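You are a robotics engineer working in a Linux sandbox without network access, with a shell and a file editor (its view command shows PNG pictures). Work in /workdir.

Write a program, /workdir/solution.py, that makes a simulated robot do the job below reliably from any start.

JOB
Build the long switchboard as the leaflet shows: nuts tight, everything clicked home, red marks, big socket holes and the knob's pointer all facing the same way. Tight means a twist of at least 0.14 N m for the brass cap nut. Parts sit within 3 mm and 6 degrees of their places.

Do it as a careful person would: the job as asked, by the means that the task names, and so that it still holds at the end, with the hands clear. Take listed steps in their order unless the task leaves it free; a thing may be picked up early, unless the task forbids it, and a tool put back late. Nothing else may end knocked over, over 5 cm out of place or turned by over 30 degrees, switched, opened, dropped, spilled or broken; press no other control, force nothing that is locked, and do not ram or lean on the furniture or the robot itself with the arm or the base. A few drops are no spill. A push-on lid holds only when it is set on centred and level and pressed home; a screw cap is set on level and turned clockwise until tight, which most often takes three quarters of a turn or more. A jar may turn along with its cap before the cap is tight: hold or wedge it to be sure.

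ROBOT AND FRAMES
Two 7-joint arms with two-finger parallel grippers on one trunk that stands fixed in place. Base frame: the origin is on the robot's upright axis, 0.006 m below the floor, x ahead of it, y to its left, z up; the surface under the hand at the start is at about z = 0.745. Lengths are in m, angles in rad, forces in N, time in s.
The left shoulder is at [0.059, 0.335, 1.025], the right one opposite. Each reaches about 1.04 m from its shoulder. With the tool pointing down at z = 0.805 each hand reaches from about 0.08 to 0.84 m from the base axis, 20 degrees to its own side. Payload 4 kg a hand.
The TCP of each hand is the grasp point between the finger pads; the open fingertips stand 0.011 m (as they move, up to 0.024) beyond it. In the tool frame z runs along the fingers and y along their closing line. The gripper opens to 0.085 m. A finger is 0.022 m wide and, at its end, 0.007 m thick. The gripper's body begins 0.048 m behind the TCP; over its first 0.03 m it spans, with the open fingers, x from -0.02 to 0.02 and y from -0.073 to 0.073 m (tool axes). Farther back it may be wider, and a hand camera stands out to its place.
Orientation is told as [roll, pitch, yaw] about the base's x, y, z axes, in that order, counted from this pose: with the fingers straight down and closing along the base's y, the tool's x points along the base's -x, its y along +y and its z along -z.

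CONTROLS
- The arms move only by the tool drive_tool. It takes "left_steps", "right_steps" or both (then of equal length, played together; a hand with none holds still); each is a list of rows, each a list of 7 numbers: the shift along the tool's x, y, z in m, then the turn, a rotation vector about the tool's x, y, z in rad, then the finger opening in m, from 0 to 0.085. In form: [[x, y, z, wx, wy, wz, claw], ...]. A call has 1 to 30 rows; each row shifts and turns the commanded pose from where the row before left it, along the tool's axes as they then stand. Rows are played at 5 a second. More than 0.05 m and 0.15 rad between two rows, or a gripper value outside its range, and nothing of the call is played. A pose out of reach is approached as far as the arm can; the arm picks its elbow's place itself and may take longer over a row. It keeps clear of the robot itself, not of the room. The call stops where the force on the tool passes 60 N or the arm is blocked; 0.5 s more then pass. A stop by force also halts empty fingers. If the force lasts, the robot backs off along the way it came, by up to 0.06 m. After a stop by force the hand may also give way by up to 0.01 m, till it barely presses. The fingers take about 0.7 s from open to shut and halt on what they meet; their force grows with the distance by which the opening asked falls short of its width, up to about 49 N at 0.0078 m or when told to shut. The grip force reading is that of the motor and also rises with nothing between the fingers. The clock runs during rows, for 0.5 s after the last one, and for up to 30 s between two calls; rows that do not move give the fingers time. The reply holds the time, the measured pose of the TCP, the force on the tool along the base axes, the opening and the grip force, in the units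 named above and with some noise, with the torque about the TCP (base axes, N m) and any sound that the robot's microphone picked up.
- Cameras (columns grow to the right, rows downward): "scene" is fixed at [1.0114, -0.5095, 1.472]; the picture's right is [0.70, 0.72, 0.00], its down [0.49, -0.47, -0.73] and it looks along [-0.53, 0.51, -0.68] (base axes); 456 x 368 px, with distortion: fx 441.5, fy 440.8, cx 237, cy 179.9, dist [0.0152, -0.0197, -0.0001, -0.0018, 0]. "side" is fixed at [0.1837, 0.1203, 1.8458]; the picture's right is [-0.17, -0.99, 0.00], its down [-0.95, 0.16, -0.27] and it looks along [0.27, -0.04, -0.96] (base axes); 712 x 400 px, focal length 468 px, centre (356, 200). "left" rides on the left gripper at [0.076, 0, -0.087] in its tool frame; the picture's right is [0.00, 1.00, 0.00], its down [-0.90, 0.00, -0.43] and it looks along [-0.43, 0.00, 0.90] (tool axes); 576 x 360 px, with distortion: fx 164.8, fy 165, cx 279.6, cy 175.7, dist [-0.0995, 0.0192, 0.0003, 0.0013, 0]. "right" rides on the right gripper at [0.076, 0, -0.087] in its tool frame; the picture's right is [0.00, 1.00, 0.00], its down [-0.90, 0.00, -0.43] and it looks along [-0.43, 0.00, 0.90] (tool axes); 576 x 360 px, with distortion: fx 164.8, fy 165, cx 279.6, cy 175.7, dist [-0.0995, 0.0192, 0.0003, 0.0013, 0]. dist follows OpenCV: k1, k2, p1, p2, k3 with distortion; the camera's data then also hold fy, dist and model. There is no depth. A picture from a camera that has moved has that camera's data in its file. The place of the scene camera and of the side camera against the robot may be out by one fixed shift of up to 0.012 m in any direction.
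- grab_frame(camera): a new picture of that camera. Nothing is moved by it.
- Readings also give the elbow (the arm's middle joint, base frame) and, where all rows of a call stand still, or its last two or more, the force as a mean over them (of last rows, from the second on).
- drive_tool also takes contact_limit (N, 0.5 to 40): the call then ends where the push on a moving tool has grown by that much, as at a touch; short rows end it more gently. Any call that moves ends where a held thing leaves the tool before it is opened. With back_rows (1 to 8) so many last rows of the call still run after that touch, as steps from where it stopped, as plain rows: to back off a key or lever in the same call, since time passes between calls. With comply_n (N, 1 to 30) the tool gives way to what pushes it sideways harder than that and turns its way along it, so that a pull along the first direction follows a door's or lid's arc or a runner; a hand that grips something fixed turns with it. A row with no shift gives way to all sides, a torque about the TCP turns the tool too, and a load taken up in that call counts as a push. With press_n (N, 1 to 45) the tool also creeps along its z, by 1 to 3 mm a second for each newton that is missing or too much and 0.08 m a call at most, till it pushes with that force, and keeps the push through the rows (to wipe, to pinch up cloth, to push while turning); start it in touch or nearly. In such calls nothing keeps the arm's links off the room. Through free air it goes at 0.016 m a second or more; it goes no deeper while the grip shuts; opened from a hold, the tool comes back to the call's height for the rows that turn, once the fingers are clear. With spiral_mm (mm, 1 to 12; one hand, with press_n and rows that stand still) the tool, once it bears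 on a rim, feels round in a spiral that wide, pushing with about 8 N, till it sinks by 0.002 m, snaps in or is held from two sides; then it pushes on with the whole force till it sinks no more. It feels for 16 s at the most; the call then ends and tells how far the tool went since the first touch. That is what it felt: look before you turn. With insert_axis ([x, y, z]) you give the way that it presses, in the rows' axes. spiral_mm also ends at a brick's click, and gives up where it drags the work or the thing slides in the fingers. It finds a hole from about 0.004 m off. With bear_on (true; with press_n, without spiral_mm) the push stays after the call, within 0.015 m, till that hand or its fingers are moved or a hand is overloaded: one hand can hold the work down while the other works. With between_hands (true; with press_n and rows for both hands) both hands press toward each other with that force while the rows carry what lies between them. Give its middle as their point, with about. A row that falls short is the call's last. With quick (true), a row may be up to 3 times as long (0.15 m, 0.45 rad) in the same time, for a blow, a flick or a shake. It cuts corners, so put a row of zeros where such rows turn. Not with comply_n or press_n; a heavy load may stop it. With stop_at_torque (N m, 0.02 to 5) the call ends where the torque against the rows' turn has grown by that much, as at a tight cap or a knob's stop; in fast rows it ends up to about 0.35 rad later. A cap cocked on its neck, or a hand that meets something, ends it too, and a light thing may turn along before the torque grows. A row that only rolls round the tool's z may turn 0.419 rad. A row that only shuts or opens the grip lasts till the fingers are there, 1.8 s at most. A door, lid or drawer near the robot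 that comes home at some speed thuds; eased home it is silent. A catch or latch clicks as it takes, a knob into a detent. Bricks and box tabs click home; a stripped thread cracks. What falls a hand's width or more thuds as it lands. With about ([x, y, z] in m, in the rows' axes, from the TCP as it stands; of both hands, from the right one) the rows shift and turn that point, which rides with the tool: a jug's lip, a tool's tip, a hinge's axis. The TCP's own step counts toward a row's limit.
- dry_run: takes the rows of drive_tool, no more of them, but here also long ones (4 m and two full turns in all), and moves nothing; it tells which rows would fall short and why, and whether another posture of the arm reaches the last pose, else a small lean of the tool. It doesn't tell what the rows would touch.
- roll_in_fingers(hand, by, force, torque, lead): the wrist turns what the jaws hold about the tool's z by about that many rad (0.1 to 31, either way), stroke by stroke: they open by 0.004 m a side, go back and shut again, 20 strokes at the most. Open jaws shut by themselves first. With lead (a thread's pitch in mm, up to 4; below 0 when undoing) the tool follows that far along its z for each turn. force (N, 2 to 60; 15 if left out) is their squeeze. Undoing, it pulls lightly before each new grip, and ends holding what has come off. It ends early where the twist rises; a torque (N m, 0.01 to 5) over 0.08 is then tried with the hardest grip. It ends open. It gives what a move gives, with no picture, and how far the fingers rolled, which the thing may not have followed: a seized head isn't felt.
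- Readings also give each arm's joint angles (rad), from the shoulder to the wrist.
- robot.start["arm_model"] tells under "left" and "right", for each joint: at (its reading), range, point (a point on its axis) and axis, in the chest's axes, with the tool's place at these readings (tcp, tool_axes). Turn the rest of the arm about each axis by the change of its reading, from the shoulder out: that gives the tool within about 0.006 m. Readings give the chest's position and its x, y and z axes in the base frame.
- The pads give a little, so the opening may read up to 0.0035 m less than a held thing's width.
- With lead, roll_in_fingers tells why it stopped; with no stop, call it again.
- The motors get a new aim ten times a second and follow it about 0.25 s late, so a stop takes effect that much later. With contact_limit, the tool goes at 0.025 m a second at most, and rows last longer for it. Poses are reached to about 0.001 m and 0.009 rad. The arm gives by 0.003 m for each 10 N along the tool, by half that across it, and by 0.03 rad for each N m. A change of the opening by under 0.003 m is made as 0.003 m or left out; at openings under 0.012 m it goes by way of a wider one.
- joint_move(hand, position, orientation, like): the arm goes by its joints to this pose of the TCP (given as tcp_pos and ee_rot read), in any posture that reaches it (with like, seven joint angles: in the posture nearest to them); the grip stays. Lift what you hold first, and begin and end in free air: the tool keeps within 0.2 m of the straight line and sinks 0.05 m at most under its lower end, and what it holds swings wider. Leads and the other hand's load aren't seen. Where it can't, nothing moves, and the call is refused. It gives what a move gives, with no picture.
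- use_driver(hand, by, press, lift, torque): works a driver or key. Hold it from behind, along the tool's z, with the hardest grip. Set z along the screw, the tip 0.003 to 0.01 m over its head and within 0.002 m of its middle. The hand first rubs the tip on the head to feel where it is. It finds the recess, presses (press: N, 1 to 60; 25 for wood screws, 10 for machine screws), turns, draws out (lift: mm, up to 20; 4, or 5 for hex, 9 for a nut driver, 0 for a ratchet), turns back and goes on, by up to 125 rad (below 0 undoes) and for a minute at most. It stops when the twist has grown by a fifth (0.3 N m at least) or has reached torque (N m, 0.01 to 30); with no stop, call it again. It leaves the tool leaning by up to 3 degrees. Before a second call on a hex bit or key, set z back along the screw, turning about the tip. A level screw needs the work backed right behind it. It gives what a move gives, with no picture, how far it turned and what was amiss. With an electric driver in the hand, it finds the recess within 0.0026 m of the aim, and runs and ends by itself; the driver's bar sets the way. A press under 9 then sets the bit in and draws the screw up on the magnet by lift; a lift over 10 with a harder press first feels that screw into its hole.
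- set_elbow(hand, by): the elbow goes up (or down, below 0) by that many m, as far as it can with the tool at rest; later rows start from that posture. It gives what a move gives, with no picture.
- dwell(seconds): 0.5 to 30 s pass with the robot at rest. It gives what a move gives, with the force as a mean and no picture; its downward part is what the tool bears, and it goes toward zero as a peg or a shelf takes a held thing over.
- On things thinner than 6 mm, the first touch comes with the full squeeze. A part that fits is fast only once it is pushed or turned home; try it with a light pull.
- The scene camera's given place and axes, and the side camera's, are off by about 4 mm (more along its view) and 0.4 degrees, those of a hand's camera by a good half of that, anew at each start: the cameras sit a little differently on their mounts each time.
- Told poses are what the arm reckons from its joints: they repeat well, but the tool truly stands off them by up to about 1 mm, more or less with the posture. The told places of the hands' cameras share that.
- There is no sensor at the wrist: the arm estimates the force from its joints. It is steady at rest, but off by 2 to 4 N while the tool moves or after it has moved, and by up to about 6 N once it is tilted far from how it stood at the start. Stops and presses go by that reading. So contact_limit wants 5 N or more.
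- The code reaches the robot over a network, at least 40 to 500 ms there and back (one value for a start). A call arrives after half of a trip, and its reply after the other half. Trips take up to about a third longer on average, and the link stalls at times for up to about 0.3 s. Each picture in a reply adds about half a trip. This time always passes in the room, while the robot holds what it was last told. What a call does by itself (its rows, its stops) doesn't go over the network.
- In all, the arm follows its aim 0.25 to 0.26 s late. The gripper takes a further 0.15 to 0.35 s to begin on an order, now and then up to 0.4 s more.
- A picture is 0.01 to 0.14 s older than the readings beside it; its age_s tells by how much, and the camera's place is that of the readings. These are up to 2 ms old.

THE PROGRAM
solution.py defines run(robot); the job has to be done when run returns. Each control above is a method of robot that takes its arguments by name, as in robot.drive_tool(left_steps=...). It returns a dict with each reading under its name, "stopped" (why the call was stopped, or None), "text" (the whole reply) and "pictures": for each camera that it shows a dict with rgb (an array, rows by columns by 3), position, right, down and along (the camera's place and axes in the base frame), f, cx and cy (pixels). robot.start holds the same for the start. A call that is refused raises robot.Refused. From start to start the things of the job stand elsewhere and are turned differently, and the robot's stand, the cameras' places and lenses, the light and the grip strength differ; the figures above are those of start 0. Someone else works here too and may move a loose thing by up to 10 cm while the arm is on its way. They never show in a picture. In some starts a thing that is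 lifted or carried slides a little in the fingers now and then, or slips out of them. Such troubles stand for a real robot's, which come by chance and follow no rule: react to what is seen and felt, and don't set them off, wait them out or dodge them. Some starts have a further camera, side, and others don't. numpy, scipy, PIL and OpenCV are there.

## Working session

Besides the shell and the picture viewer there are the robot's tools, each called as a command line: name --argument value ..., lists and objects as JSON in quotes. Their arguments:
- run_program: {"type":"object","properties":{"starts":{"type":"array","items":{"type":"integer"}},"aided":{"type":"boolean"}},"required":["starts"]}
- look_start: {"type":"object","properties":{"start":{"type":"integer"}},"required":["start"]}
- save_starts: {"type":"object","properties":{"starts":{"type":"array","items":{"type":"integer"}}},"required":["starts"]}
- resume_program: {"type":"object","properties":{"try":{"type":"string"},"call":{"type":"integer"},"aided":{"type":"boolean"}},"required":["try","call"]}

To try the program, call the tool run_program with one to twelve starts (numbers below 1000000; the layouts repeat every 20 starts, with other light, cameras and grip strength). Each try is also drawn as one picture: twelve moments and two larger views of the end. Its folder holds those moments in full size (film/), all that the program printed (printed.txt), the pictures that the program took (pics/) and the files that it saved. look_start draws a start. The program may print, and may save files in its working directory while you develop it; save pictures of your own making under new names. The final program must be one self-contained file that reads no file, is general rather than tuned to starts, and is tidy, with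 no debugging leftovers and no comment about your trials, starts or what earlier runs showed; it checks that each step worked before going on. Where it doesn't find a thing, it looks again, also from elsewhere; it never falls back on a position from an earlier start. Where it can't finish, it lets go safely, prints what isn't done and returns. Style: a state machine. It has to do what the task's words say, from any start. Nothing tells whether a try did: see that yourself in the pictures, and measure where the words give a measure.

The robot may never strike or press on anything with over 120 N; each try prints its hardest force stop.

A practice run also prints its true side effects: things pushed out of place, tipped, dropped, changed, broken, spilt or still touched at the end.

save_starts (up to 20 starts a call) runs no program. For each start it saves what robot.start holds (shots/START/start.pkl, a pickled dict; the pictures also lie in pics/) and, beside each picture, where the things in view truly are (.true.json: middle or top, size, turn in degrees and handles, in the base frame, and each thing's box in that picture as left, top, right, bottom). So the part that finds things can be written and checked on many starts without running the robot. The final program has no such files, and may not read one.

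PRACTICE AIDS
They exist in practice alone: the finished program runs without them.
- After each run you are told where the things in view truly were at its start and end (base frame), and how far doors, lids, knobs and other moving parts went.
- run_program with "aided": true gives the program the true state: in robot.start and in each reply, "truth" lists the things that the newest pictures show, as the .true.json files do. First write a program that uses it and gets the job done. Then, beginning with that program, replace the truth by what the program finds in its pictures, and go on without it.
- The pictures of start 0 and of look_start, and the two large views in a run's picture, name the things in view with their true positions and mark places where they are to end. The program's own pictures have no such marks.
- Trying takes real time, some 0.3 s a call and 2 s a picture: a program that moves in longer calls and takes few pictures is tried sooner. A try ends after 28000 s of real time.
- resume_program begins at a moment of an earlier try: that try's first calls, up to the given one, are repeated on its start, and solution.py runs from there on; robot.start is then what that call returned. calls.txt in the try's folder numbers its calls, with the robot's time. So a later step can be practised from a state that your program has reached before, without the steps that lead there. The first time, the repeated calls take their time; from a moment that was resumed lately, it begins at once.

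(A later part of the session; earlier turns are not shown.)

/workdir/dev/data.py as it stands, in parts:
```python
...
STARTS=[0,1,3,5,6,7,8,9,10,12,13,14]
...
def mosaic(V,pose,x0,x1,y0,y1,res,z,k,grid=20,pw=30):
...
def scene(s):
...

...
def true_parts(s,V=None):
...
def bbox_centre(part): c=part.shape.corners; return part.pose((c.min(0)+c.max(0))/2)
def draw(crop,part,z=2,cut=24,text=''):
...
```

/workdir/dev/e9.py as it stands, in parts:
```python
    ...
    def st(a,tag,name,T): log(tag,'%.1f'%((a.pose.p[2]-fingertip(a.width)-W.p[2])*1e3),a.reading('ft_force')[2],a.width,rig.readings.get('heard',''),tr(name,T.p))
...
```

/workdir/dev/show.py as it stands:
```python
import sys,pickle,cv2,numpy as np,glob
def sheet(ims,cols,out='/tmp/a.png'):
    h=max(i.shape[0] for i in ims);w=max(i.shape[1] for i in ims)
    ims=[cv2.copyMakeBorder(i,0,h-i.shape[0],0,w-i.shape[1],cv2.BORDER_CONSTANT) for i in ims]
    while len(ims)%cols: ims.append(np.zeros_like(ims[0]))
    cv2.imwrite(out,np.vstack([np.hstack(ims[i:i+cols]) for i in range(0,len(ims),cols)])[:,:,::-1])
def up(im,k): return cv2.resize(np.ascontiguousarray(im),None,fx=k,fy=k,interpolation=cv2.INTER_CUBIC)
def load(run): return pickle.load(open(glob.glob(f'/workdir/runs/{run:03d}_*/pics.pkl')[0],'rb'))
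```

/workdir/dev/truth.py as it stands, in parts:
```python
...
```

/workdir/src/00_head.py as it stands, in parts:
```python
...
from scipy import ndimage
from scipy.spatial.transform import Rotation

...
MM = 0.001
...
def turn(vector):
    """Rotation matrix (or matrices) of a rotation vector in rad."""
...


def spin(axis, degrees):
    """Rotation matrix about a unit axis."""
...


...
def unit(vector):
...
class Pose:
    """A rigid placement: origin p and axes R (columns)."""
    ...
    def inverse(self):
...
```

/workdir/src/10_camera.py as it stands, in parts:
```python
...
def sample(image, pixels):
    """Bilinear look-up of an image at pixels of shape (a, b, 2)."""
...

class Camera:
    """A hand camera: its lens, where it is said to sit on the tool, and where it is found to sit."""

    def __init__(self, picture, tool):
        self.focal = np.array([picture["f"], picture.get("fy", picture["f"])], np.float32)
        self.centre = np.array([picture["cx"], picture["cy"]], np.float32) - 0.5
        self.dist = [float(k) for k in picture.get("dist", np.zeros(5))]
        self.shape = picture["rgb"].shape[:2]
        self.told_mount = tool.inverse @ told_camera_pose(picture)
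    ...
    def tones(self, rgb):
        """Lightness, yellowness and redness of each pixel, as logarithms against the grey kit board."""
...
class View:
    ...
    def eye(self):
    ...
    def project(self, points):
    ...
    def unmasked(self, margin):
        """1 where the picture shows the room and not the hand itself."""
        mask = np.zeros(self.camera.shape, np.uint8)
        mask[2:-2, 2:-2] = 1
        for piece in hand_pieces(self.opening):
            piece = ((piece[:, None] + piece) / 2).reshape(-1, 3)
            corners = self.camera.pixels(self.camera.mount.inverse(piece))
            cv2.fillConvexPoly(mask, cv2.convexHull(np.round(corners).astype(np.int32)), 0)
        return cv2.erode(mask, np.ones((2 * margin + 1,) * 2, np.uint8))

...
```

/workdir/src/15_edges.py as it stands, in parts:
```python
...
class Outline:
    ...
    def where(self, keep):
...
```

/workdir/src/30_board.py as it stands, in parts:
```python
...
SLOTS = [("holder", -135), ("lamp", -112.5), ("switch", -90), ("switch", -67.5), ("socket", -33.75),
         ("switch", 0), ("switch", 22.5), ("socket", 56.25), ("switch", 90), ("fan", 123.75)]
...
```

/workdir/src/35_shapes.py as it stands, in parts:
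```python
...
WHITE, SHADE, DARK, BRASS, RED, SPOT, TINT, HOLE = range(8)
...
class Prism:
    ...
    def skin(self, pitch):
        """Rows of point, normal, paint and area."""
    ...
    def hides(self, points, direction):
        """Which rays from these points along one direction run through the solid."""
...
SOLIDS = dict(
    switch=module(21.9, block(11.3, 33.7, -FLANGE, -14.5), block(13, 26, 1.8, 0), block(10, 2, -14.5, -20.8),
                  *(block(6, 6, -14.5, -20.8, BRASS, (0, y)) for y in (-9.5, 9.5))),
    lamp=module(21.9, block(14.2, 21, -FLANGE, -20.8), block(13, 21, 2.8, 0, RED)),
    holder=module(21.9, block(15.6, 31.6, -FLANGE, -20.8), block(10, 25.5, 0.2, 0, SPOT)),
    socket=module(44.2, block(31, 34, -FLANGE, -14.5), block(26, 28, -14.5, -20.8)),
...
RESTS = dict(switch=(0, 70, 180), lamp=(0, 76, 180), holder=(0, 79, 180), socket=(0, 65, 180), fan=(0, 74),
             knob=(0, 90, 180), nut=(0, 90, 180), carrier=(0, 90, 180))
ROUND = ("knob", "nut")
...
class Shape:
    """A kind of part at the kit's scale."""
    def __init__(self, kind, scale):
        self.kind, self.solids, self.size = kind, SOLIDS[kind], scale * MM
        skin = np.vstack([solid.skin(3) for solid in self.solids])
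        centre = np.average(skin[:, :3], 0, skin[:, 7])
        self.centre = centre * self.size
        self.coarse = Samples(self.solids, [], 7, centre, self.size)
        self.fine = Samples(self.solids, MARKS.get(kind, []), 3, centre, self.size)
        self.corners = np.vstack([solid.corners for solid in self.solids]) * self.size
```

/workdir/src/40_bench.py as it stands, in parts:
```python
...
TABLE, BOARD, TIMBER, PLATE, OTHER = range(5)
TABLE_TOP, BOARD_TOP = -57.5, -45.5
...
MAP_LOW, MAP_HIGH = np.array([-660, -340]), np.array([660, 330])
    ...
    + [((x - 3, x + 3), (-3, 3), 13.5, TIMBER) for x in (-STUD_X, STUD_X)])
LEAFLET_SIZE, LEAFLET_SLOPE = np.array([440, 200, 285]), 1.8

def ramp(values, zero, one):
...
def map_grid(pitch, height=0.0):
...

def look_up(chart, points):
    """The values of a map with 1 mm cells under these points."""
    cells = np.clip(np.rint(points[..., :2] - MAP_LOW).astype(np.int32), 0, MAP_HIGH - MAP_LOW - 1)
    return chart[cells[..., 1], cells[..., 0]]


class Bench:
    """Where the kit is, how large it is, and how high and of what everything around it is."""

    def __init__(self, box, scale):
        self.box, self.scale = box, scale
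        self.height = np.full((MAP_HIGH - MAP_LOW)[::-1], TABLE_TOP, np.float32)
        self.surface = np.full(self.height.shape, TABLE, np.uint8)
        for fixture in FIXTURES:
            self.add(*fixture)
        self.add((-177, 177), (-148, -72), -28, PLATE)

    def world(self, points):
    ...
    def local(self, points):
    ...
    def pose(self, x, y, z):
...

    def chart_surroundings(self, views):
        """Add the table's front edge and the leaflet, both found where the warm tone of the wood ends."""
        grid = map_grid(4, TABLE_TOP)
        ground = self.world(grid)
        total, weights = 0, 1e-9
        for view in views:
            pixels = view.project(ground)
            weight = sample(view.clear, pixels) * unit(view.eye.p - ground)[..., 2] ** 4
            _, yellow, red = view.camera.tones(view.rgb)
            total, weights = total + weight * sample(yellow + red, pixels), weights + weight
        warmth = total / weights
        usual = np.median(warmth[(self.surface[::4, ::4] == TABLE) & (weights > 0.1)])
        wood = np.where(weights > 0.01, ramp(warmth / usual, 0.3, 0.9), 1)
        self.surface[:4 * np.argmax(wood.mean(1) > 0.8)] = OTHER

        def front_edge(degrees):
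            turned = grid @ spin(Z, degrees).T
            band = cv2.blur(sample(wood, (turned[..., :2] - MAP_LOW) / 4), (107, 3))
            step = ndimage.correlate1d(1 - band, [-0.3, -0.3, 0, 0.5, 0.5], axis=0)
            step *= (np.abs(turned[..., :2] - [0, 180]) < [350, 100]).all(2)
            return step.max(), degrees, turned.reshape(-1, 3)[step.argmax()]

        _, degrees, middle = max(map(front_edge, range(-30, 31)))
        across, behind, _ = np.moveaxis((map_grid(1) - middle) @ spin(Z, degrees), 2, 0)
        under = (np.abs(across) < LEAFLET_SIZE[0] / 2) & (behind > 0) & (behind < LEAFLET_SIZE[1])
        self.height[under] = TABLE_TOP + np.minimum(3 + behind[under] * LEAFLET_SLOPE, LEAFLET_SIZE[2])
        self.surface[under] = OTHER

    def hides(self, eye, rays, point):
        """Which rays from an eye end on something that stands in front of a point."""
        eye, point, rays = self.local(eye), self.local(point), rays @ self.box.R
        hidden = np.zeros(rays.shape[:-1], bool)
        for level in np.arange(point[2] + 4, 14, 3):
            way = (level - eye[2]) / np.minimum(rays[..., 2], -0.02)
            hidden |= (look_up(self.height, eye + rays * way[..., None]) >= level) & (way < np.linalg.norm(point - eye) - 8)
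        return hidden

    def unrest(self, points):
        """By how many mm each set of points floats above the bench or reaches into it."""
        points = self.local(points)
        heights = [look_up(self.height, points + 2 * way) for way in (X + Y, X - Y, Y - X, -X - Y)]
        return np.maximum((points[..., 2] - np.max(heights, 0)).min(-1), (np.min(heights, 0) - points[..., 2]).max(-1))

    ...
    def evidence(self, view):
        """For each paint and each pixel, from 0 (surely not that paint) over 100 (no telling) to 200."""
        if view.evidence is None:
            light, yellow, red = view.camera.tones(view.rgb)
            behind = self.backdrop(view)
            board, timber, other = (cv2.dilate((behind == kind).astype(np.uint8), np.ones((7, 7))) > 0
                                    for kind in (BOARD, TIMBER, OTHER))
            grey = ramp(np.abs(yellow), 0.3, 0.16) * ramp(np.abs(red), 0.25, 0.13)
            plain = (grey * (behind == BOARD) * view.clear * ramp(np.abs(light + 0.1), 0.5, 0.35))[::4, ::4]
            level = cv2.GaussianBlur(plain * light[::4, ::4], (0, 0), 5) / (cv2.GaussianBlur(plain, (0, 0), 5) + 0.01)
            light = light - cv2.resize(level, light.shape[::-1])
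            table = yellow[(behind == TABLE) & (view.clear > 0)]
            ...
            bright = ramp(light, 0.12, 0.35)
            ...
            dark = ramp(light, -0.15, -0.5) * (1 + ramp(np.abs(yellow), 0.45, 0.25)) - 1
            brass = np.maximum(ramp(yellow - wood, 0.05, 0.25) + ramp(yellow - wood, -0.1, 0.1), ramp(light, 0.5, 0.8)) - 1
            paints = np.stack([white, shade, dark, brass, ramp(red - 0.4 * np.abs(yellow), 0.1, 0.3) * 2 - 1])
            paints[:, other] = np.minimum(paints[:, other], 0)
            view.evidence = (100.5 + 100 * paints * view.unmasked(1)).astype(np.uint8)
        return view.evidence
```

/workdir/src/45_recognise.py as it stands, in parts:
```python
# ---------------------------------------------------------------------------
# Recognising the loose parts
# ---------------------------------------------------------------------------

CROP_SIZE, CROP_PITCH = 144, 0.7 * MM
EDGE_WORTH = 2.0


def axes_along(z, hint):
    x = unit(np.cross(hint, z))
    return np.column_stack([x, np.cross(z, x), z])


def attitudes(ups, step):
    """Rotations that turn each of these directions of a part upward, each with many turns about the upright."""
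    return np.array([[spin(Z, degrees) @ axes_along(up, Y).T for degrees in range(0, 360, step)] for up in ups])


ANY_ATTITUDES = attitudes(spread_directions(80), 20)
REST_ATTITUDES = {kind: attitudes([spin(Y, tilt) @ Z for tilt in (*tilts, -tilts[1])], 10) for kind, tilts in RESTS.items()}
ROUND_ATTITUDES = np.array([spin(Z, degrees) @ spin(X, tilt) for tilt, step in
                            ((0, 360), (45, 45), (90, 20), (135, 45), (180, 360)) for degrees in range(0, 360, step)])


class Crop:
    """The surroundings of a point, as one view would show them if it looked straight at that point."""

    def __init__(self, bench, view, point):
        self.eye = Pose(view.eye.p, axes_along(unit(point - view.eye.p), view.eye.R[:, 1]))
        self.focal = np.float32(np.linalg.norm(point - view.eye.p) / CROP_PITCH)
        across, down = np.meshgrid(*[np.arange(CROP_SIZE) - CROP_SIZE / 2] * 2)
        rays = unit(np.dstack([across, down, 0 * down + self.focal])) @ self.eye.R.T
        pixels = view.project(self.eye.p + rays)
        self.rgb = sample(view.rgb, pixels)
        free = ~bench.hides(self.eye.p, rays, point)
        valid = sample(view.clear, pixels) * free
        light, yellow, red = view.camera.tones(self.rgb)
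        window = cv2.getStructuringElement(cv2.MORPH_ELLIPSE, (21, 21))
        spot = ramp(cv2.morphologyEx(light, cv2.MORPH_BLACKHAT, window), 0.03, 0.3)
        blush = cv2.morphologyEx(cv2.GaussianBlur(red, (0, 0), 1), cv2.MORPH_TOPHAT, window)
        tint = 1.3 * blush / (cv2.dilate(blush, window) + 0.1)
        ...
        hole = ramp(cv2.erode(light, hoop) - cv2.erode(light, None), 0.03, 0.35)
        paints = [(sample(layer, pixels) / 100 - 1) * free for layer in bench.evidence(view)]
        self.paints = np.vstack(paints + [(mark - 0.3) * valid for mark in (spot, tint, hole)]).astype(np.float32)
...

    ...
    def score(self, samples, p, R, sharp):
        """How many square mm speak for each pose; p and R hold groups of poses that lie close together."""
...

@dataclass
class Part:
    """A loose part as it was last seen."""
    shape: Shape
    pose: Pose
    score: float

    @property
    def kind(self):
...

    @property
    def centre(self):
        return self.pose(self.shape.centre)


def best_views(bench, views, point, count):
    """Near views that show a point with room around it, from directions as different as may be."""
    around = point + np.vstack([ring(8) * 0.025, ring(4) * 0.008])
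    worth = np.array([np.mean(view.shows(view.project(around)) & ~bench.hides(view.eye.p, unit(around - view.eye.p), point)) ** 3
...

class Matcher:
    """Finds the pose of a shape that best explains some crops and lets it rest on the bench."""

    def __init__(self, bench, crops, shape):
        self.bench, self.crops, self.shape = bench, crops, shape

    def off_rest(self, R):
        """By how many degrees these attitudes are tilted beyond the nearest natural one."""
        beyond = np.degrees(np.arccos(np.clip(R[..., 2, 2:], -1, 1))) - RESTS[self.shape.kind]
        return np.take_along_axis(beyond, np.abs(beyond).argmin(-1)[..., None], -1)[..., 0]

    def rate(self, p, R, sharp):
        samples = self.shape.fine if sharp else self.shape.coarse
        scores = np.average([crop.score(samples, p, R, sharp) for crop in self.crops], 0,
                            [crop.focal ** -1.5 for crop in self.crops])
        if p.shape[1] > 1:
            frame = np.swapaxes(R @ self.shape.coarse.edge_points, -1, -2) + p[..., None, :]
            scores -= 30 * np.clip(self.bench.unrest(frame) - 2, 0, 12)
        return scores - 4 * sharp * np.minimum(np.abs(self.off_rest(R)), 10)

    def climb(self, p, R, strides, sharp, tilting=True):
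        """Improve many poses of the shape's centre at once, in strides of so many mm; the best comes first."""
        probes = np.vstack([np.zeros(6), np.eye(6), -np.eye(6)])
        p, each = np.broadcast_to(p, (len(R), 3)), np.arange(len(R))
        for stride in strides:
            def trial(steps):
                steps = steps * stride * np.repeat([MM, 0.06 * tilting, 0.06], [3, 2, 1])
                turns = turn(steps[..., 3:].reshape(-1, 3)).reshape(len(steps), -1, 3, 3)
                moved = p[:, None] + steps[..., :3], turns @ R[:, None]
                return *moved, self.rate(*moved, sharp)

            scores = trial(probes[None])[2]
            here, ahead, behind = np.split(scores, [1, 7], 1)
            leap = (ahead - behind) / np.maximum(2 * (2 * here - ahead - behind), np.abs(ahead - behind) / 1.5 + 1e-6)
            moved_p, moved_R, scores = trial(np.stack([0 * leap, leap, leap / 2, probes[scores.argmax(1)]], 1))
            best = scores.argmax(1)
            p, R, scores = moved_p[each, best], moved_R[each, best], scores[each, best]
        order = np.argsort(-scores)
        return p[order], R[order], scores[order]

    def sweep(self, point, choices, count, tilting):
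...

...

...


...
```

View /tmp/a.png

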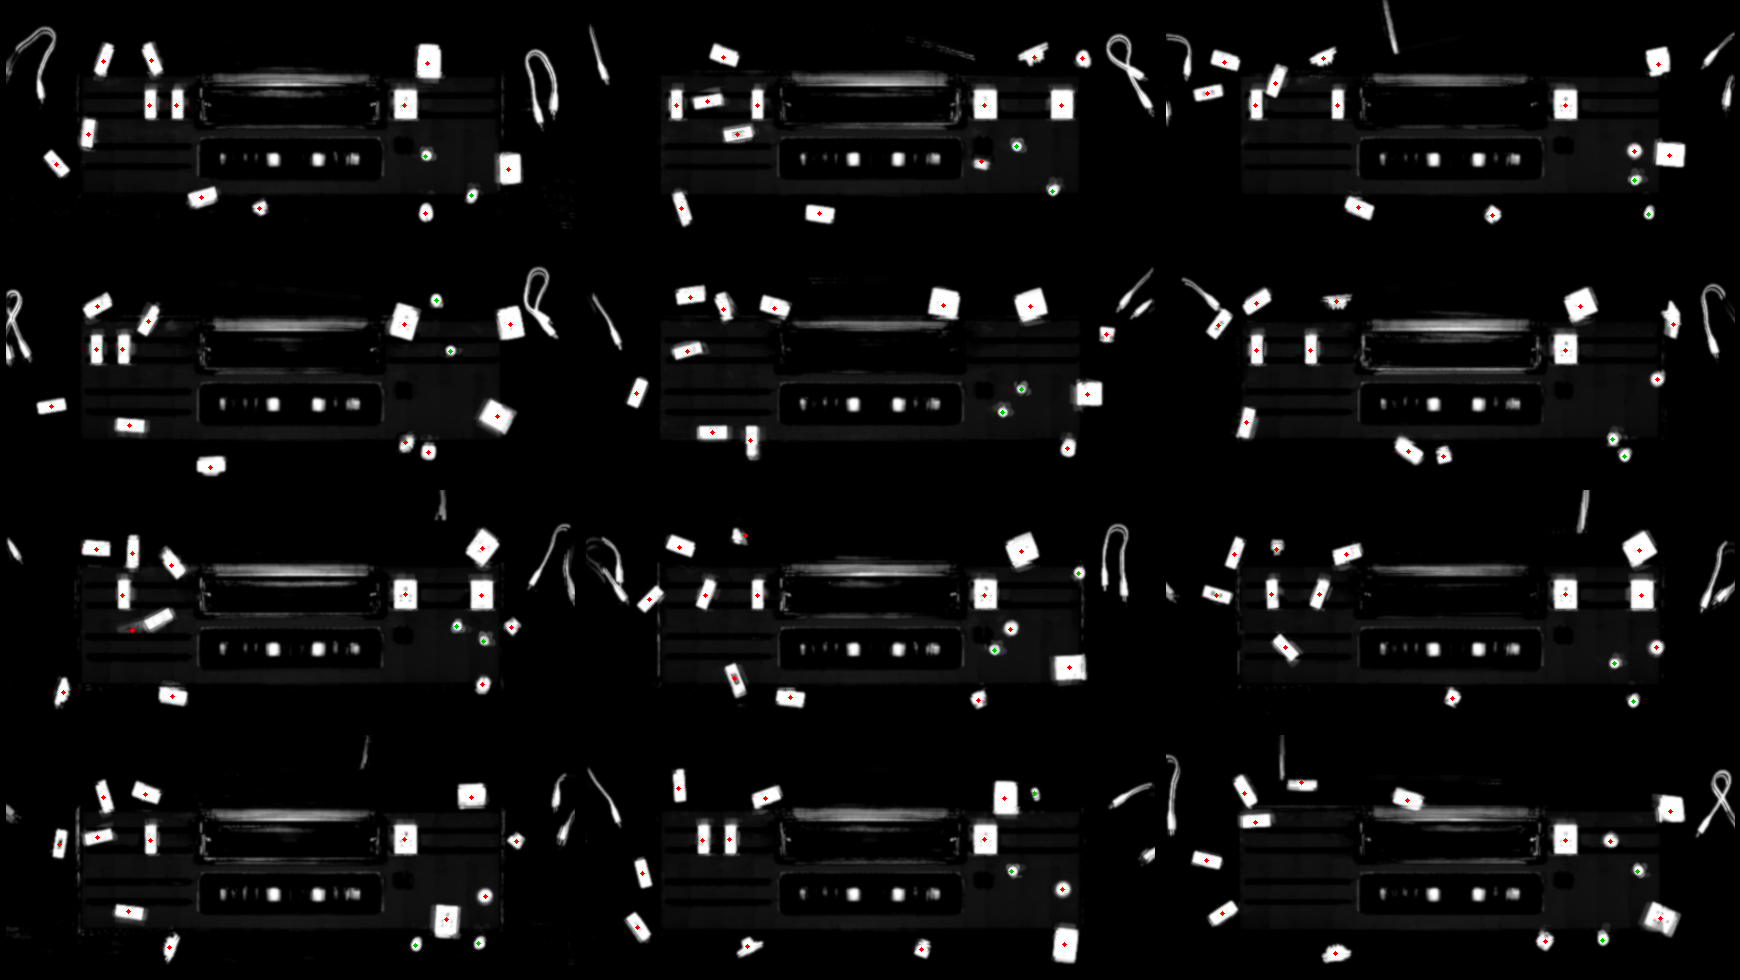

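```bash
cd /workdir; python - <<'E'
p='src/45_recognise.py'; s=open(p).read()
s=s[:s.index('class Matcher')]
s=s.replace("def __init__(self, bench, view, point):","def __init__(self, bench, view, point, others=(), held=False):")
s=s.replace("""        free = ~bench.hides(self.eye.p, rays, point)
        valid = sample(view.clear, pixels) * free
""","""        free = np.uint8(~bench.hides(self.eye.p, rays, point))
        for other in others:
            corners = self.eye.inverse(other.corners)
            cv2.fillConvexPoly(free, hull(corners[:, :2] * self.focal / corners[:, 2:] + CROP_SIZE / 2), 0)
        valid = free if held else free * sample(view.unmasked(3), pixels)
""")
s=s.replace("/ 100 - 1) * free for layer","/ 100 - 1) * valid for layer")
s=s.replace('''        return self.pose(self.shape.centre)
''','''        return self.pose(self.shape.centre)

    @property
    def corners(self):
        return self.pose(self.shape.corners)
''')
s=s.replace("@dataclass\nclass Part:","@dataclass(eq=False)\nclass Part:").replace("    score: float\n","    score: float = 0.0\n").replace("A loose part as","A part as")
s=s.replace('''EDGE_WORTH = 2.0
''','''EDGE_WORTH = 2.0
ANY_WAY = np.diag([MM, MM, MM, 0.06, 0.06, 0.06])
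NO_TILTING = ANY_WAY[[0, 1, 2, 5]]
''')
s+='''class Matcher:
    """Finds the pose of a shape that best explains some crops and lets it rest on the bench."""

    def __init__(self, bench, crops, shape):
        self.bench, self.crops, self.shape = bench, crops, shape

    def off_rest(self, R):
        """By how many degrees these attitudes are tilted beyond the nearest natural one."""
        beyond = np.degrees(np.arccos(np.clip(R[..., 2, 2:], -1, 1))) - RESTS[self.shape.kind]
        return np.take_along_axis(beyond, np.abs(beyond).argmin(-1)[..., None], -1)[..., 0]

    def doubt(self, p, R, sharp):
        """What speaks against poses whatever the pictures show."""
        frame = np.swapaxes(R @ self.shape.coarse.edge_points, -1, -2) + p[..., None, :]
        askew = np.minimum(np.abs(self.off_rest(R)), 10) * (4 if self.shape.kind in ROUND else 2)
        return 30 * np.clip(self.bench.unrest(frame) - 2, 0, 12) + sharp * askew

    def rate(self, p, R, sharp):
        samples = self.shape.fine if sharp else self.shape.coarse
        return np.average([crop.score(samples, p, R, sharp) for crop in self.crops], 0,
                          [crop.focal ** -1.5 for crop in self.crops])

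    def climb(self, p, R, strides, sharp, freedom=ANY_WAY):
        """Improve many poses of the shape's centre at once, in strides of so many mm; the best comes first."""
        count = len(freedom)
        probes = np.vstack([np.zeros(count), np.eye(count), -np.eye(count)])
        p, each = np.broadcast_to(p, (len(R), 3)), np.arange(len(R))
        for stride in strides:
            def trial(steps):
                steps = stride * steps @ freedom
                turns = turn(steps[..., 3:].reshape(-1, 3)).reshape(len(steps), -1, 3, 3)
                moved = p[:, None] + steps[..., :3], turns @ R[:, None]
                return *moved, self.rate(*moved, sharp) - self.doubt(*moved, sharp)

            scores = trial(probes[None])[2]
            here, ahead, behind = np.split(scores, [1, 1 + count], 1)
            leap = (ahead - behind) / np.maximum(2 * (2 * here - ahead - behind), np.abs(ahead - behind) / 1.5 + 1e-6)
            moved_p, moved_R, scores = trial(np.stack([0 * leap, leap, leap / 2, probes[scores.argmax(1)]], 1))
            best = scores.argmax(1)
            p, R, scores = moved_p[each, best], moved_R[each, best], scores[each, best]
        order = np.argsort(-scores)
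        return p[order], R[order], scores[order]

    def sweep(self, point, choices, count, freedom):
        """Climb from the best turn about the upright of each of the likeliest ways to lie."""
        R = choices.reshape(-1, 1, 3, 3)
        scores = self.rate(np.broadcast_to(point, R.shape[:3]), R, False).reshape(choices.shape[:2])
        ups = np.argsort(-scores.max(1))[:count]
        return self.climb(point, choices[ups, scores[ups].argmax(1)], (3, 3, 2), False, freedom)

    def rough(self, point):
        """The likeliest poses near a point, both askew and at rest on level ground, and the best score."""
        for _ in range(2):
            p, R, scores = self.sweep(point, ANY_ATTITUDES, 20, ANY_WAY)
            point = p[0]
        rest_p, rest_R, _ = self.sweep(point, REST_ATTITUDES[self.shape.kind], 4, NO_TILTING)
        return np.vstack([p[:10], rest_p]), np.vstack([R[:10], rest_R]), scores[0]

    def exact(self, p, R):
        """The part that fits best, starting from rough poses and trying its look-alike sides too."""
        if self.shape.kind in ROUND:
            p, R = p[0], ROUND_ATTITUDES
        else:
            p, R = np.vstack([p, p]), np.vstack([R, R @ spin(Z, 180)])
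        p, R, _ = self.climb(p, R, (1.5, 1), True, NO_TILTING)
        p, R, _ = self.climb(p[:8], R[:8], (1.5, 1), True)
        if self.shape.kind == "knob":
            sides = [spin(Y, over) @ spin(Z, degrees) for over in (0, 180) for degrees in range(0, 360, 20)]
            p, R, _ = self.climb(p[0], R[0] @ sides, (1.5, 1), True)
        p, R, scores = self.climb(p[:3], R[:3], (1, 0.7, 0.5, 0.5, 0.3), True)
        beyond = self.off_rest(R[0])
        return self.part(p[0], spin(unit(np.cross(R[0, :, 2], Z)), beyond * (abs(beyond) < 4)) @ R[0], scores[0])

    def part(self, centre, R, score):
        return Part(self.shape, Pose(centre - R @ self.shape.centre, R), float(score))


'''
open(p,'w').write(s)
p='src/10_camera.py'; s=open(p).read()
s=s.replace('''class Camera:''','''def hull(pixels):
    return cv2.convexHull(np.rint(pixels).astype(np.int32))


class Camera:''').replace("cv2.convexHull(np.round(corners).astype(np.int32))","hull(corners)")
open(p,'w').write(s)
p='src/40_bench.py'; s=open(p).read()
s=s.replace("""            view.evidence = (100.5 + 100 * paints * view.unmasked(1))""","""            paints[BRASS:, timber] = np.minimum(paints[BRASS:, timber], 0)
            view.evidence = (100.5 + 100 * paints)""")
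open(p,'w').write(s)
open('src/50_stock.py','w').write('''# ---------------------------------------------------------------------------
# Keeping stock of the parts
# ---------------------------------------------------------------------------

LEAST_SCORE = dict(switch=350, lamp=350, holder=350, socket=600, fan=600, knob=220, nut=130, carrier=250)
CABLE_THICKNESS = 14


def round_window(size):
    return cv2.getStructuringElement(cv2.MORPH_ELLIPSE, (size, size))


class Stock:
    """What is known of the parts: a find is a patch on the bench, with its best reading as each kind."""

    def __init__(self, bench, wanted):
        self.bench, self.wanted = bench, wanted
        self.shapes = {kind: Shape(kind, bench.scale) for kind in SOLIDS}
        self.finds, self.fitted = [], []
        self.cables = np.zeros(bench.height[::2, ::2].shape, np.uint8)

    @property
    def loose(self):
        """The readings of the finds that agree best with what the kit still holds."""
        wanted = list(self.wanted)
        for part in self.fitted:
            wanted.remove(part.kind)
        merit = np.array([[max(find[kind].score - LEAST_SCORE[kind], 0) if kind in find else 0 for kind in wanted]
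                          for find in self.finds]).reshape(len(self.finds), len(wanted))
        return [self.finds[i][wanted[j]] for i, j in zip(*linear_sum_assignment(merit, True)) if merit[i, j] > 0]

    def forget(self, part):
        self.finds = [find for find in self.finds if part not in find.values()]

    def footprint(self, part, cell):
        return hull((self.bench.local(part.corners)[:, :2] - MAP_LOW) / cell)

    def patches(self, views):
        """Maps in cells of 2 mm: where the views agree on something pale, on something brassy, and what they cover."""
        ground = ndimage.grey_opening(self.bench.height[::2, ::2], 9)
        looks = [np.dstack([paints[[SHADE, RED]].max(0), paints[BRASS]]) for paints in map(self.bench.evidence, views)]
        agreed = False
        for height in (9, 20):
            grid = self.bench.world(map_grid(2, ground + height)).astype(np.float32)
            total, weights = 0, 2.0
            for view, look in zip(views, looks):
                pixels, way = view.project(grid), np.float32(view.eye.p) - grid
                weight = way[..., 2] ** 2 / np.sum(way ** 2, -1) ** 2 * sample(view.clear, pixels)
                total, weights = total + weight[..., None] * sample(look, pixels), weights + weight
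            agreed |= cv2.GaussianBlur(total / weights[..., None], (0, 0), 1) > 130
        return agreed[..., 0], agreed[..., 1], weights > 12, self.bench.world(map_grid(2, ground + 12))

    def update(self, views, near=None, radius=0.14):
        """Read every patch that no known part explains, and forget the parts that are not where they were."""
        pale, brassy, covered, points = self.patches(views)
        labels, _ = ndimage.label(cv2.dilate(np.uint8(brassy), round_window(3)))
        for label, box in enumerate(ndimage.find_objects(labels), 1):
            if near is None and max(labels[box].shape) > 35:
                self.cables[labels == label] = 1
        covered &= (self.bench.surface[::2, ::2] != OTHER) & (np.abs(map_grid(2)[..., :2] - [0, -50]) < [580, 270]).all(2)
        if near is not None:
            covered &= np.linalg.norm((points - near)[..., :2], axis=-1) < radius
        patches = cv2.morphologyEx(np.uint8(pale | brassy & (self.cables == 0)), cv2.MORPH_OPEN, round_window(5))
        for part in self.loose:
            under = cv2.fillConvexPoly(0 * patches, self.footprint(part, 2), 1) > 0
            if covered[under].all() and patches[under].mean() < 0.25:
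                self.forget(part)
        known = self.loose
        self.finds = [find for find in self.finds if any(part in known for part in find.values())]
        known += self.fitted
        patches *= covered
        for _ in range(30):
            for part in known:
                patches &= 1 - cv2.dilate(cv2.fillConvexPoly(0 * patches, self.footprint(part, 2), 1), round_window(9))
            density = cv2.GaussianBlur(np.float32(patches), (0, 0), 5) * patches
            if density.max() < 0.17:
                break
            peak = np.unravel_index(density.argmax(), density.shape)
            labels, point = ndimage.label(patches)[0], points[peak]
            for _ in range(3):
                patch = (labels == labels[peak]) & (np.linalg.norm((points - point)[..., :2], axis=-1) < 0.032)
                point = points[patch].mean(0)
            patches[patch & (np.linalg.norm(points - points[peak], axis=-1) < 0.02)] = 0
            find = self.read(views, point, [part for part in known if np.linalg.norm(part.centre - point) < 0.09])
            if find:
                self.finds.append(find)
                known.append(max(find.values(), key=lambda part: part.score))

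    def read(self, views, point, others):
        """The credible readings of a patch, by kind."""
        crops = [Crop(self.bench, view, point, others) for view in best_views(self.bench, views, point, 4)]
        if len(crops) < 2:
            return {}
        matchers = [Matcher(self.bench, crops, shape) for shape in self.shapes.values()]
        rough = [matcher.rough(point) for matcher in matchers]
        parts = [matcher.exact(p, R) for matcher, (p, R, score) in zip(matchers, rough)
                 if score > 0.55 * max(own[2] for own in rough)]
        return {part.kind: part for part in parts if part.score > LEAST_SCORE[part.kind]}

    def obstacles(self, without=None):
        """The bench's height map with the cables and the parts on it."""
        height = self.bench.height + CABLE_THICKNESS * np.kron(self.cables, np.ones((2, 2), np.uint8))
        for part in self.loose + self.fitted:
            if part is not without:
                points = self.bench.local(part.pose(part.shape.cloud))
                np.maximum.at(height, cells_under(points), points[:, 2])
        return height


''')
p='src/40_bench.py'; s=open(p).read()
a=s.index('def look_up'); b=s.index('class Bench')
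s=s[:a]+'''def cells_under(points):
    """Rows and columns of these points in a map with cells of 1 mm."""
    cells = np.clip(np.rint(points[..., :2] - MAP_LOW).astype(np.int32), 0, MAP_HIGH - MAP_LOW - 1)
    return cells[..., 1], cells[..., 0]


'''+s[b:]
s=s.replace("look_up(self.height, eye + rays * way[..., None])","self.height[cells_under(eye + rays * way[..., None])]").replace("look_up(self.height, points + 2 * way)","self.height[cells_under(points + 2 * way)]")
s=s.replace("-28, PLATE)","-28, OTHER)")
open(p,'w').write(s)
p='src/35_shapes.py'; s=open(p).read()
s=s.replace("solid.skin(3) for solid in self.solids","solid.skin(1.5) for solid in self.solids").replace("self.centre = centre * self.size","self.centre, self.cloud = centre * self.size, skin[:, :3] * self.size")
open(p,'w').write(s)
p='src/00_head.py'; s=open(p).read()
s=s.replace("from scipy.spatial","from scipy.optimize import linear_sum_assignment\nfrom scipy.spatial")
open(p,'w').write(s)
E
cat >> dev/data.py <<'E'
WANTED=['nut']*2+[k for k,x in SLOTS]+['knob','carrier']
E
cat > dev/r3.py <<'E'
from data import *
out={}
for s in map(int,sys.argv[1:]):
    V,b=scene(s); t0=time.time(); st=Stock(b,WANTED); st.update(V); L=st.loose
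    print('==',s,len(st.finds),len(L),'%.0fs'%(time.time()-t0),' '.join('%s%d'%(k[:2],min(p.score for p in L if p.kind==k)) for k in SOLIDS if any(p.kind==k for p in L)))
    for t in true_parts(s):
        part=min(L,key=lambda p:np.linalg.norm(bbox_centre(p)-t['c']))
        yaw=np.degrees(np.arctan2(part.pose.R[1,0],part.pose.R[0,0])); m=180 if t['kind'] in('lamp','holder') else 360
        dy=(yaw-t['yaw']+m/2)%m-m/2 if t['tilt']<45 and t['kind']!='nut' else 0
        d=(bbox_centre(part)-t['c'])*1e3; dt=part.pose.tilt-t['tilt']
        if part.kind!=t['kind'] or abs(dy)>(12 if t['tilt'] else 4) or abs(dt)>8 or np.abs(d).max()>3: print('  BAD',t['kind'],t['tilt'],'->',part.kind,'%.0f dyaw %.0f'%(part.pose.tilt,dy),d.round(1),int(part.score))
    for f in st.finds:
        if not any(p in L for p in f.values()): print('  junk',{k:int(p.score) for k,p in f.items()},b.local(next(iter(f.values())).centre).round())
E
cd dev; python r3.py 0 1 3 5 6 7 > /tmp/o1 2>&1 & cd /workdir/dev; python r3.py 8 9 10 12 13 14; wait; cat /tmp/o1
```

```text
== 8 16 14 15s sw1153 la1126 ho1434 so2511 fa2686 kn642 nu337 ca942
  BAD lamp 5 -> lamp 0 dyaw 9 [ 26.1 -47.5  -2.4] 1126
  junk {'nut': 251} [-554.   90.  -50.]
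  junk {'switch': 377, 'holder': 370} [303. 178. -29.]
== 9 14 13 14s sw1462 la1311 ho1482 so2439 fa2741 kn691 nu380 ca791
  BAD switch 180 -> switch 0 dyaw 0 [-116.8  -34.4   12.5] 1501
  junk {'knob': 237} [-263.  118.  -45.]
== 10 16 14 16s sw556 la1256 ho1620 so2598 fa2613 kn671 nu386 ca694
  BAD switch 54 -> lamp 0 dyaw 0 [-17.9  81.9  -9.8] 1256
  junk {'switch': 454} [-347.   92.  -34.]
  junk {'nut': 242} [-567.   12.  -49.]
== 12 16 14 14s sw846 la1293 ho1645 so2711 fa2105 kn689 nu421 ca873
  BAD switch 10 -> switch 0 dyaw -0 [-0.4 -0.8 -0.1] 1488
  junk {'nut': 279} [-564.   59.  -50.]
  junk {'nut': 233} [534.  81. -48.]
== 13 14 14 15s sw1301 la848 ho1622 so2359 fa2586 kn687 nu235 ca549
== 14 14 14 15s sw754 la1391 ho1660 so2384 fa2451 kn604 nu354 ca687
== 0 13 13 13s sw1320 la1342 ho1633 so2316 fa2565 kn697 nu394 ca744
  BAD nut 0 -> socket 0 dyaw 0 [98.  49.7  4.5] 2667
== 1 14 14 15s sw1398 la1200 ho1506 so1049 fa2760 kn670 nu299 ca719
  BAD switch 9 -> switch 0 dyaw 0 [-0.1  0.2 -0.8] 1463
== 3 16 14 16s sw858 la1147 ho1656 so1635 fa2847 kn646 nu334 ca613
  junk {'nut': 226} [555.   9. -50.]
  junk {'nut': 225} [521.  96. -50.]
== 5 14 14 13s sw1296 la1361 ho1447 so2535 fa2696 kn600 nu311 ca718
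== 6 15 14 15s sw1062 la1387 ho1681 so2619 fa2366 kn630 nu265 ca873
  junk {'nut': 256} [543.  82. -50.]
== 7 14 14 14s sw576 la1256 ho1463 so2460 fa1568 kn650 nu423 ca607
```

```bash
cd /workdir/dev; cat > r4.py <<'E'
from data import *
ims=[]
for arg in sys.argv[1:]:
    s,kind,tilt=arg.split(':'); s=int(s); V,b=scene(s); st=Stock(b,WANTED)
    for t in true_parts(s):
        if t['kind']!=kind or t['tilt']!=int(tilt): continue
        crops=[Crop(b,v,t['c']) for v in best_views(b,V,t['c'],4)]
        res=[]
        for sh in st.shapes.values():
            M=Matcher(b,crops,sh); p,R,sc=M.rough(t['c']); res.append((M.exact(p,R),sc))
        print(arg,b.local(t['c']).round(),[(r.kind,int(c),int(r.score),int(r.pose.tilt)) for r,c in res])
        part=[r for r,c in res if r.kind==kind][0]; ch=BRASS if kind=='nut' else SHADE
        ims+=[draw(c,part,text=arg) for c in crops]+[np.dstack([up(np.uint8(127+120*c.paints[ch*144:ch*144+144][24:-24,24:-24]),2)]*3) for c in crops]
sheet(ims,8)
E
python r4.py 0:nut:0 9:switch:180 10:switch:54 7:switch:70 13:nut:90
```

```text
0:nut:0 [ 363. -181.  -36.] [('switch', -70, -67, 131), ('lamp', 15, 10, 180), ('holder', -4, 21, 79), ('socket', 7, 7, 180), ('fan', -591, -641, 111), ('knob', 47, -10, 89), ('nut', 246, 394, 0), ('carrier', -135, -222, 149)]
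0:nut:0 [ 272. -102.  -37.] [('switch', 2, -26, 90), ('lamp', 53, 46, 141), ('holder', 63, 56, 138), ('socket', 198, 24, 130), ('fan', -417, -642, 96), ('knob', 40, -12, 90), ('nut', 100, 210, 0), ('carrier', -120, -162, 180)]
9:switch:180 [-248.  118.  -46.] [('switch', -182, 264, 180), ('lamp', 132, 231, 132), ('holder', 140, 260, 137), ('socket', -296, -241, 49), ('fan', -669, -556, 36), ('knob', 204, 240, 39), ('nut', -366, -366, 0), ('carrier', -226, -145, 101)]
10:switch:54 [-346.   91.  -36.] [('switch', 257, 471, 53), ('lamp', 187, 320, 54), ('holder', 211, 286, 53), ('socket', 102, -21, 64), ('fan', -103, -400, 53), ('knob', 217, 219, 90), ('nut', -92, -153, 90), ('carrier', 111, 126, 147)]
7:switch:70 [-226.   97.  -48.] [('switch', 270, 573, 70), ('lamp', 326, 387, 90), ('holder', 376, 470, 83), ('socket', 312, 431, 77), ('fan', -280, -220, 49), ('knob', 300, 319, 90), ('nut', -114, -218, 90), ('carrier', 104, 171, 157)]
13:nut:90 [329.  93. -49.] [('switch', -225, -378, 70), ('lamp', -185, 642, 173), ('holder', -149, 667, 170), ('socket', -164, -302, 94), ('fan', -744, -545, 73), ('knob', -207, 233, 137), ('nut', 146, 274, 90), ('carrier', -272, -372, 114)]
```

View /tmp/a.png

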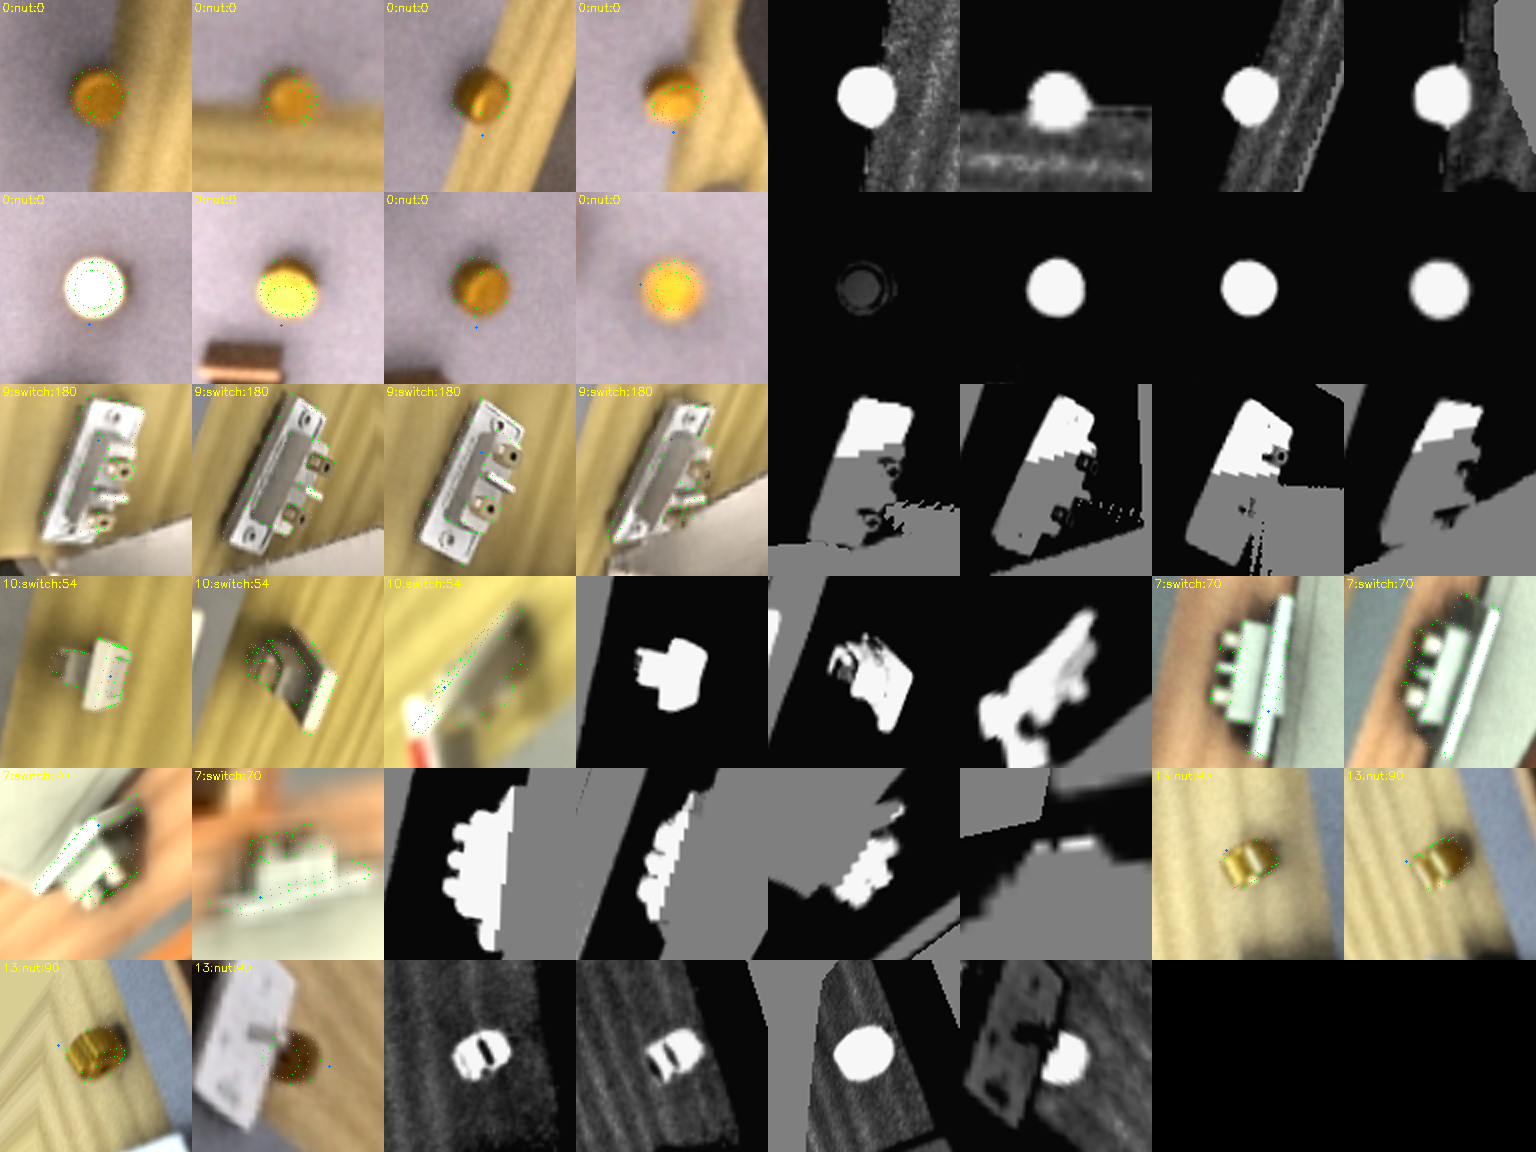

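```bash
cd /workdir; python - <<'E'
p='src/40_bench.py'; s=open(p).read()
a=s.index('    def chart_surroundings'); b=s.index('    def hides')
s=s[:a]+'''    def warmth(self, views, grid):
        """How warm in tone the views show a grid of points, or NaN where none shows them."""
        points, total, weights = self.world(grid), 0, 0
        for view in views:
            pixels = view.project(points)
            weight = sample(view.clear, pixels) * unit(view.eye.p - points)[..., 2] ** 4
            total = total + weight * sum(view.camera.tones(sample(view.rgb, pixels))[1:])
            weights = weights + weight
        return total / np.where(weights > 0.02, weights, np.nan)

    def chart_surroundings(self, views):
        """Add the table's front edge and the leaflet, both found where the warm tone of the wood ends."""
        grid = map_grid(4, TABLE_TOP)
        warmth = self.warmth(views, grid)
        usual = np.nanmedian(warmth[self.surface[::4, ::4] == TABLE])
        bare = np.nan_to_num(ramp(warmth / usual, 0.9, 0.3))
        self.surface[:4 * np.argmax(bare.mean(1) < 0.2)] = OTHER

        def front_edge(degrees):
            turned = grid @ spin(Z, degrees).T
            band = cv2.blur(sample(bare, (turned[..., :2] - MAP_LOW) / 4), (107, 3))
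            step = ndimage.correlate1d(band, [-0.3, -0.3, 0, 0.5, 0.5], axis=0)
            step *= (np.abs(turned[..., :2] - [0, 180]) < [350, 100]).all(2)
            return step.max(), degrees, turned.reshape(-1, 3)[step.argmax()]

        _, degrees, middle = max(map(front_edge, range(-30, 31)))
        leaflet = Pose(middle, spin(Z, degrees))
        across, behind = np.meshgrid(np.arange(-300, 300, 2), np.arange(12, 28, 3))
        paper = np.nan_to_num(ramp(self.warmth(views, leaflet(np.dstack([across, behind, behind * LEAFLET_SLOPE])))
                                   / usual, 0.9, 0.3)).mean(0)
        run = np.cumsum(paper - np.median(paper) / 2)
        left, right = across[0, [run.argmin(), run.argmax()]]
        across, behind, _ = np.moveaxis(leaflet.inverse(map_grid(1)), 2, 0)
        flare = np.clip(behind / 3, 0, 20)
        under = (across > left - flare) & (across < right + flare) & (behind > 0)
        self.height[under] = TABLE_TOP + np.minimum(3 + behind[under] * LEAFLET_SLOPE, LEAFLET_HEIGHT)
        self.surface[under] = OTHER

'''+s[b:]
s=s.replace("LEAFLET_SIZE, LEAFLET_SLOPE = np.array([440, 200, 285]), 1.8","LEAFLET_HEIGHT, LEAFLET_SLOPE = 285, 1.8")
s=s.replace("""            brass = np.maximum(ramp(yellow - wood, 0.05, 0.25) + ramp(yellow - wood, -0.1, 0.1), ramp(light, 0.5, 0.8)) - 1
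""","""            glare = np.maximum(ramp(light, 0.5, 0.8), ramp(np.float32(view.rgb[..., 0]), 215, 240))
            brass = np.maximum(ramp(yellow - wood, 0.05, 0.25) + ramp(yellow - wood, -0.1, 0.1), glare) - 1
""")
open(p,'w').write(s)
p='src/50_stock.py'; s=open(p).read()
s=s.replace("score > 0.55 *","score > 0.35 *")
s=s.replace("""        return {part.kind: part for""","""        for part in parts:
            part.score -= 2 * max(abs(self.bench.local(point)[0]) - KIT_REACH, 0)
        return {part.kind: part for""").replace("CABLE_THICKNESS = 14","CABLE_THICKNESS = 14\nKIT_REACH = 480")
open(p,'w').write(s)
E
cd dev;  python r3.py 0 1 3 5 6 7 > /tmp/o1 2>&1 & cd /workdir/dev; python r3.py 8 9 10 12 13 14; wait; cat /tmp/o1; python - <<'E'
from data import *
ims=[]
for s in STARTS:
    V,b=scene(s)
    im=mosaic(V,b.box,-660,660,0,330,3,TABLE_TOP,b.scale,grid=1000,pw=6)
    m=cv2.resize((b.surface==OTHER).astype(np.uint8)[:340:-1],im.shape[1::-1],interpolation=cv2.INTER_NEAREST)
    im[m!=cv2.erode(m,np.ones((3,3)))]=(255,0,0)
    ims.append(im)
sheet(ims,3)
E
```

```text
== 8 14 14 15s sw1154 la1126 ho1434 so2511 fa2686 kn642 nu337 ca942
  BAD lamp 5 -> lamp 0 dyaw 9 [ 26.1 -47.5  -2.4] 1126
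== 9 14 14 15s sw726 la1311 ho1482 so2439 fa2741 kn691 nu380 ca791
== 10 14 14 16s sw455 la1256 ho1620 so2598 fa2613 kn671 nu386 ca698
== 12 15 14 16s sw846 la1293 ho1645 so2711 fa2105 kn689 nu421 ca872
  BAD switch 10 -> switch 0 dyaw -0 [-0.4 -0.8 -0.1] 1488
  junk {'nut': 132} [534.  80. -48.]
== 13 14 14 15s sw1301 la848 ho1622 so2359 fa2586 kn687 nu235 ca549
== 14 14 14 14s sw751 la1378 ho1660 so2384 fa2451 kn604 nu354 ca687
== 0 14 14 15s sw1320 la1342 ho1633 so2316 fa2565 kn697 nu278 ca744
== 1 14 14 15s sw1397 la1200 ho1506 so1049 fa2760 kn670 nu303 ca719
  BAD switch 9 -> switch 0 dyaw 0 [-0.1  0.2 -0.8] 1463
== 3 15 14 16s sw860 la1147 ho1647 so1635 fa2847 kn646 nu334 ca613
  junk {'nut': 144} [521.  96. -50.]
== 5 14 14 14s sw1296 la1361 ho1447 so2535 fa2696 kn600 nu311 ca718
== 6 14 14 15s sw1062 la1387 ho1681 so2619 fa2365 kn630 nu285 ca874
== 7 14 14 15s sw576 la1256 ho1463 so2460 fa1568 kn650 nu423 ca610
```

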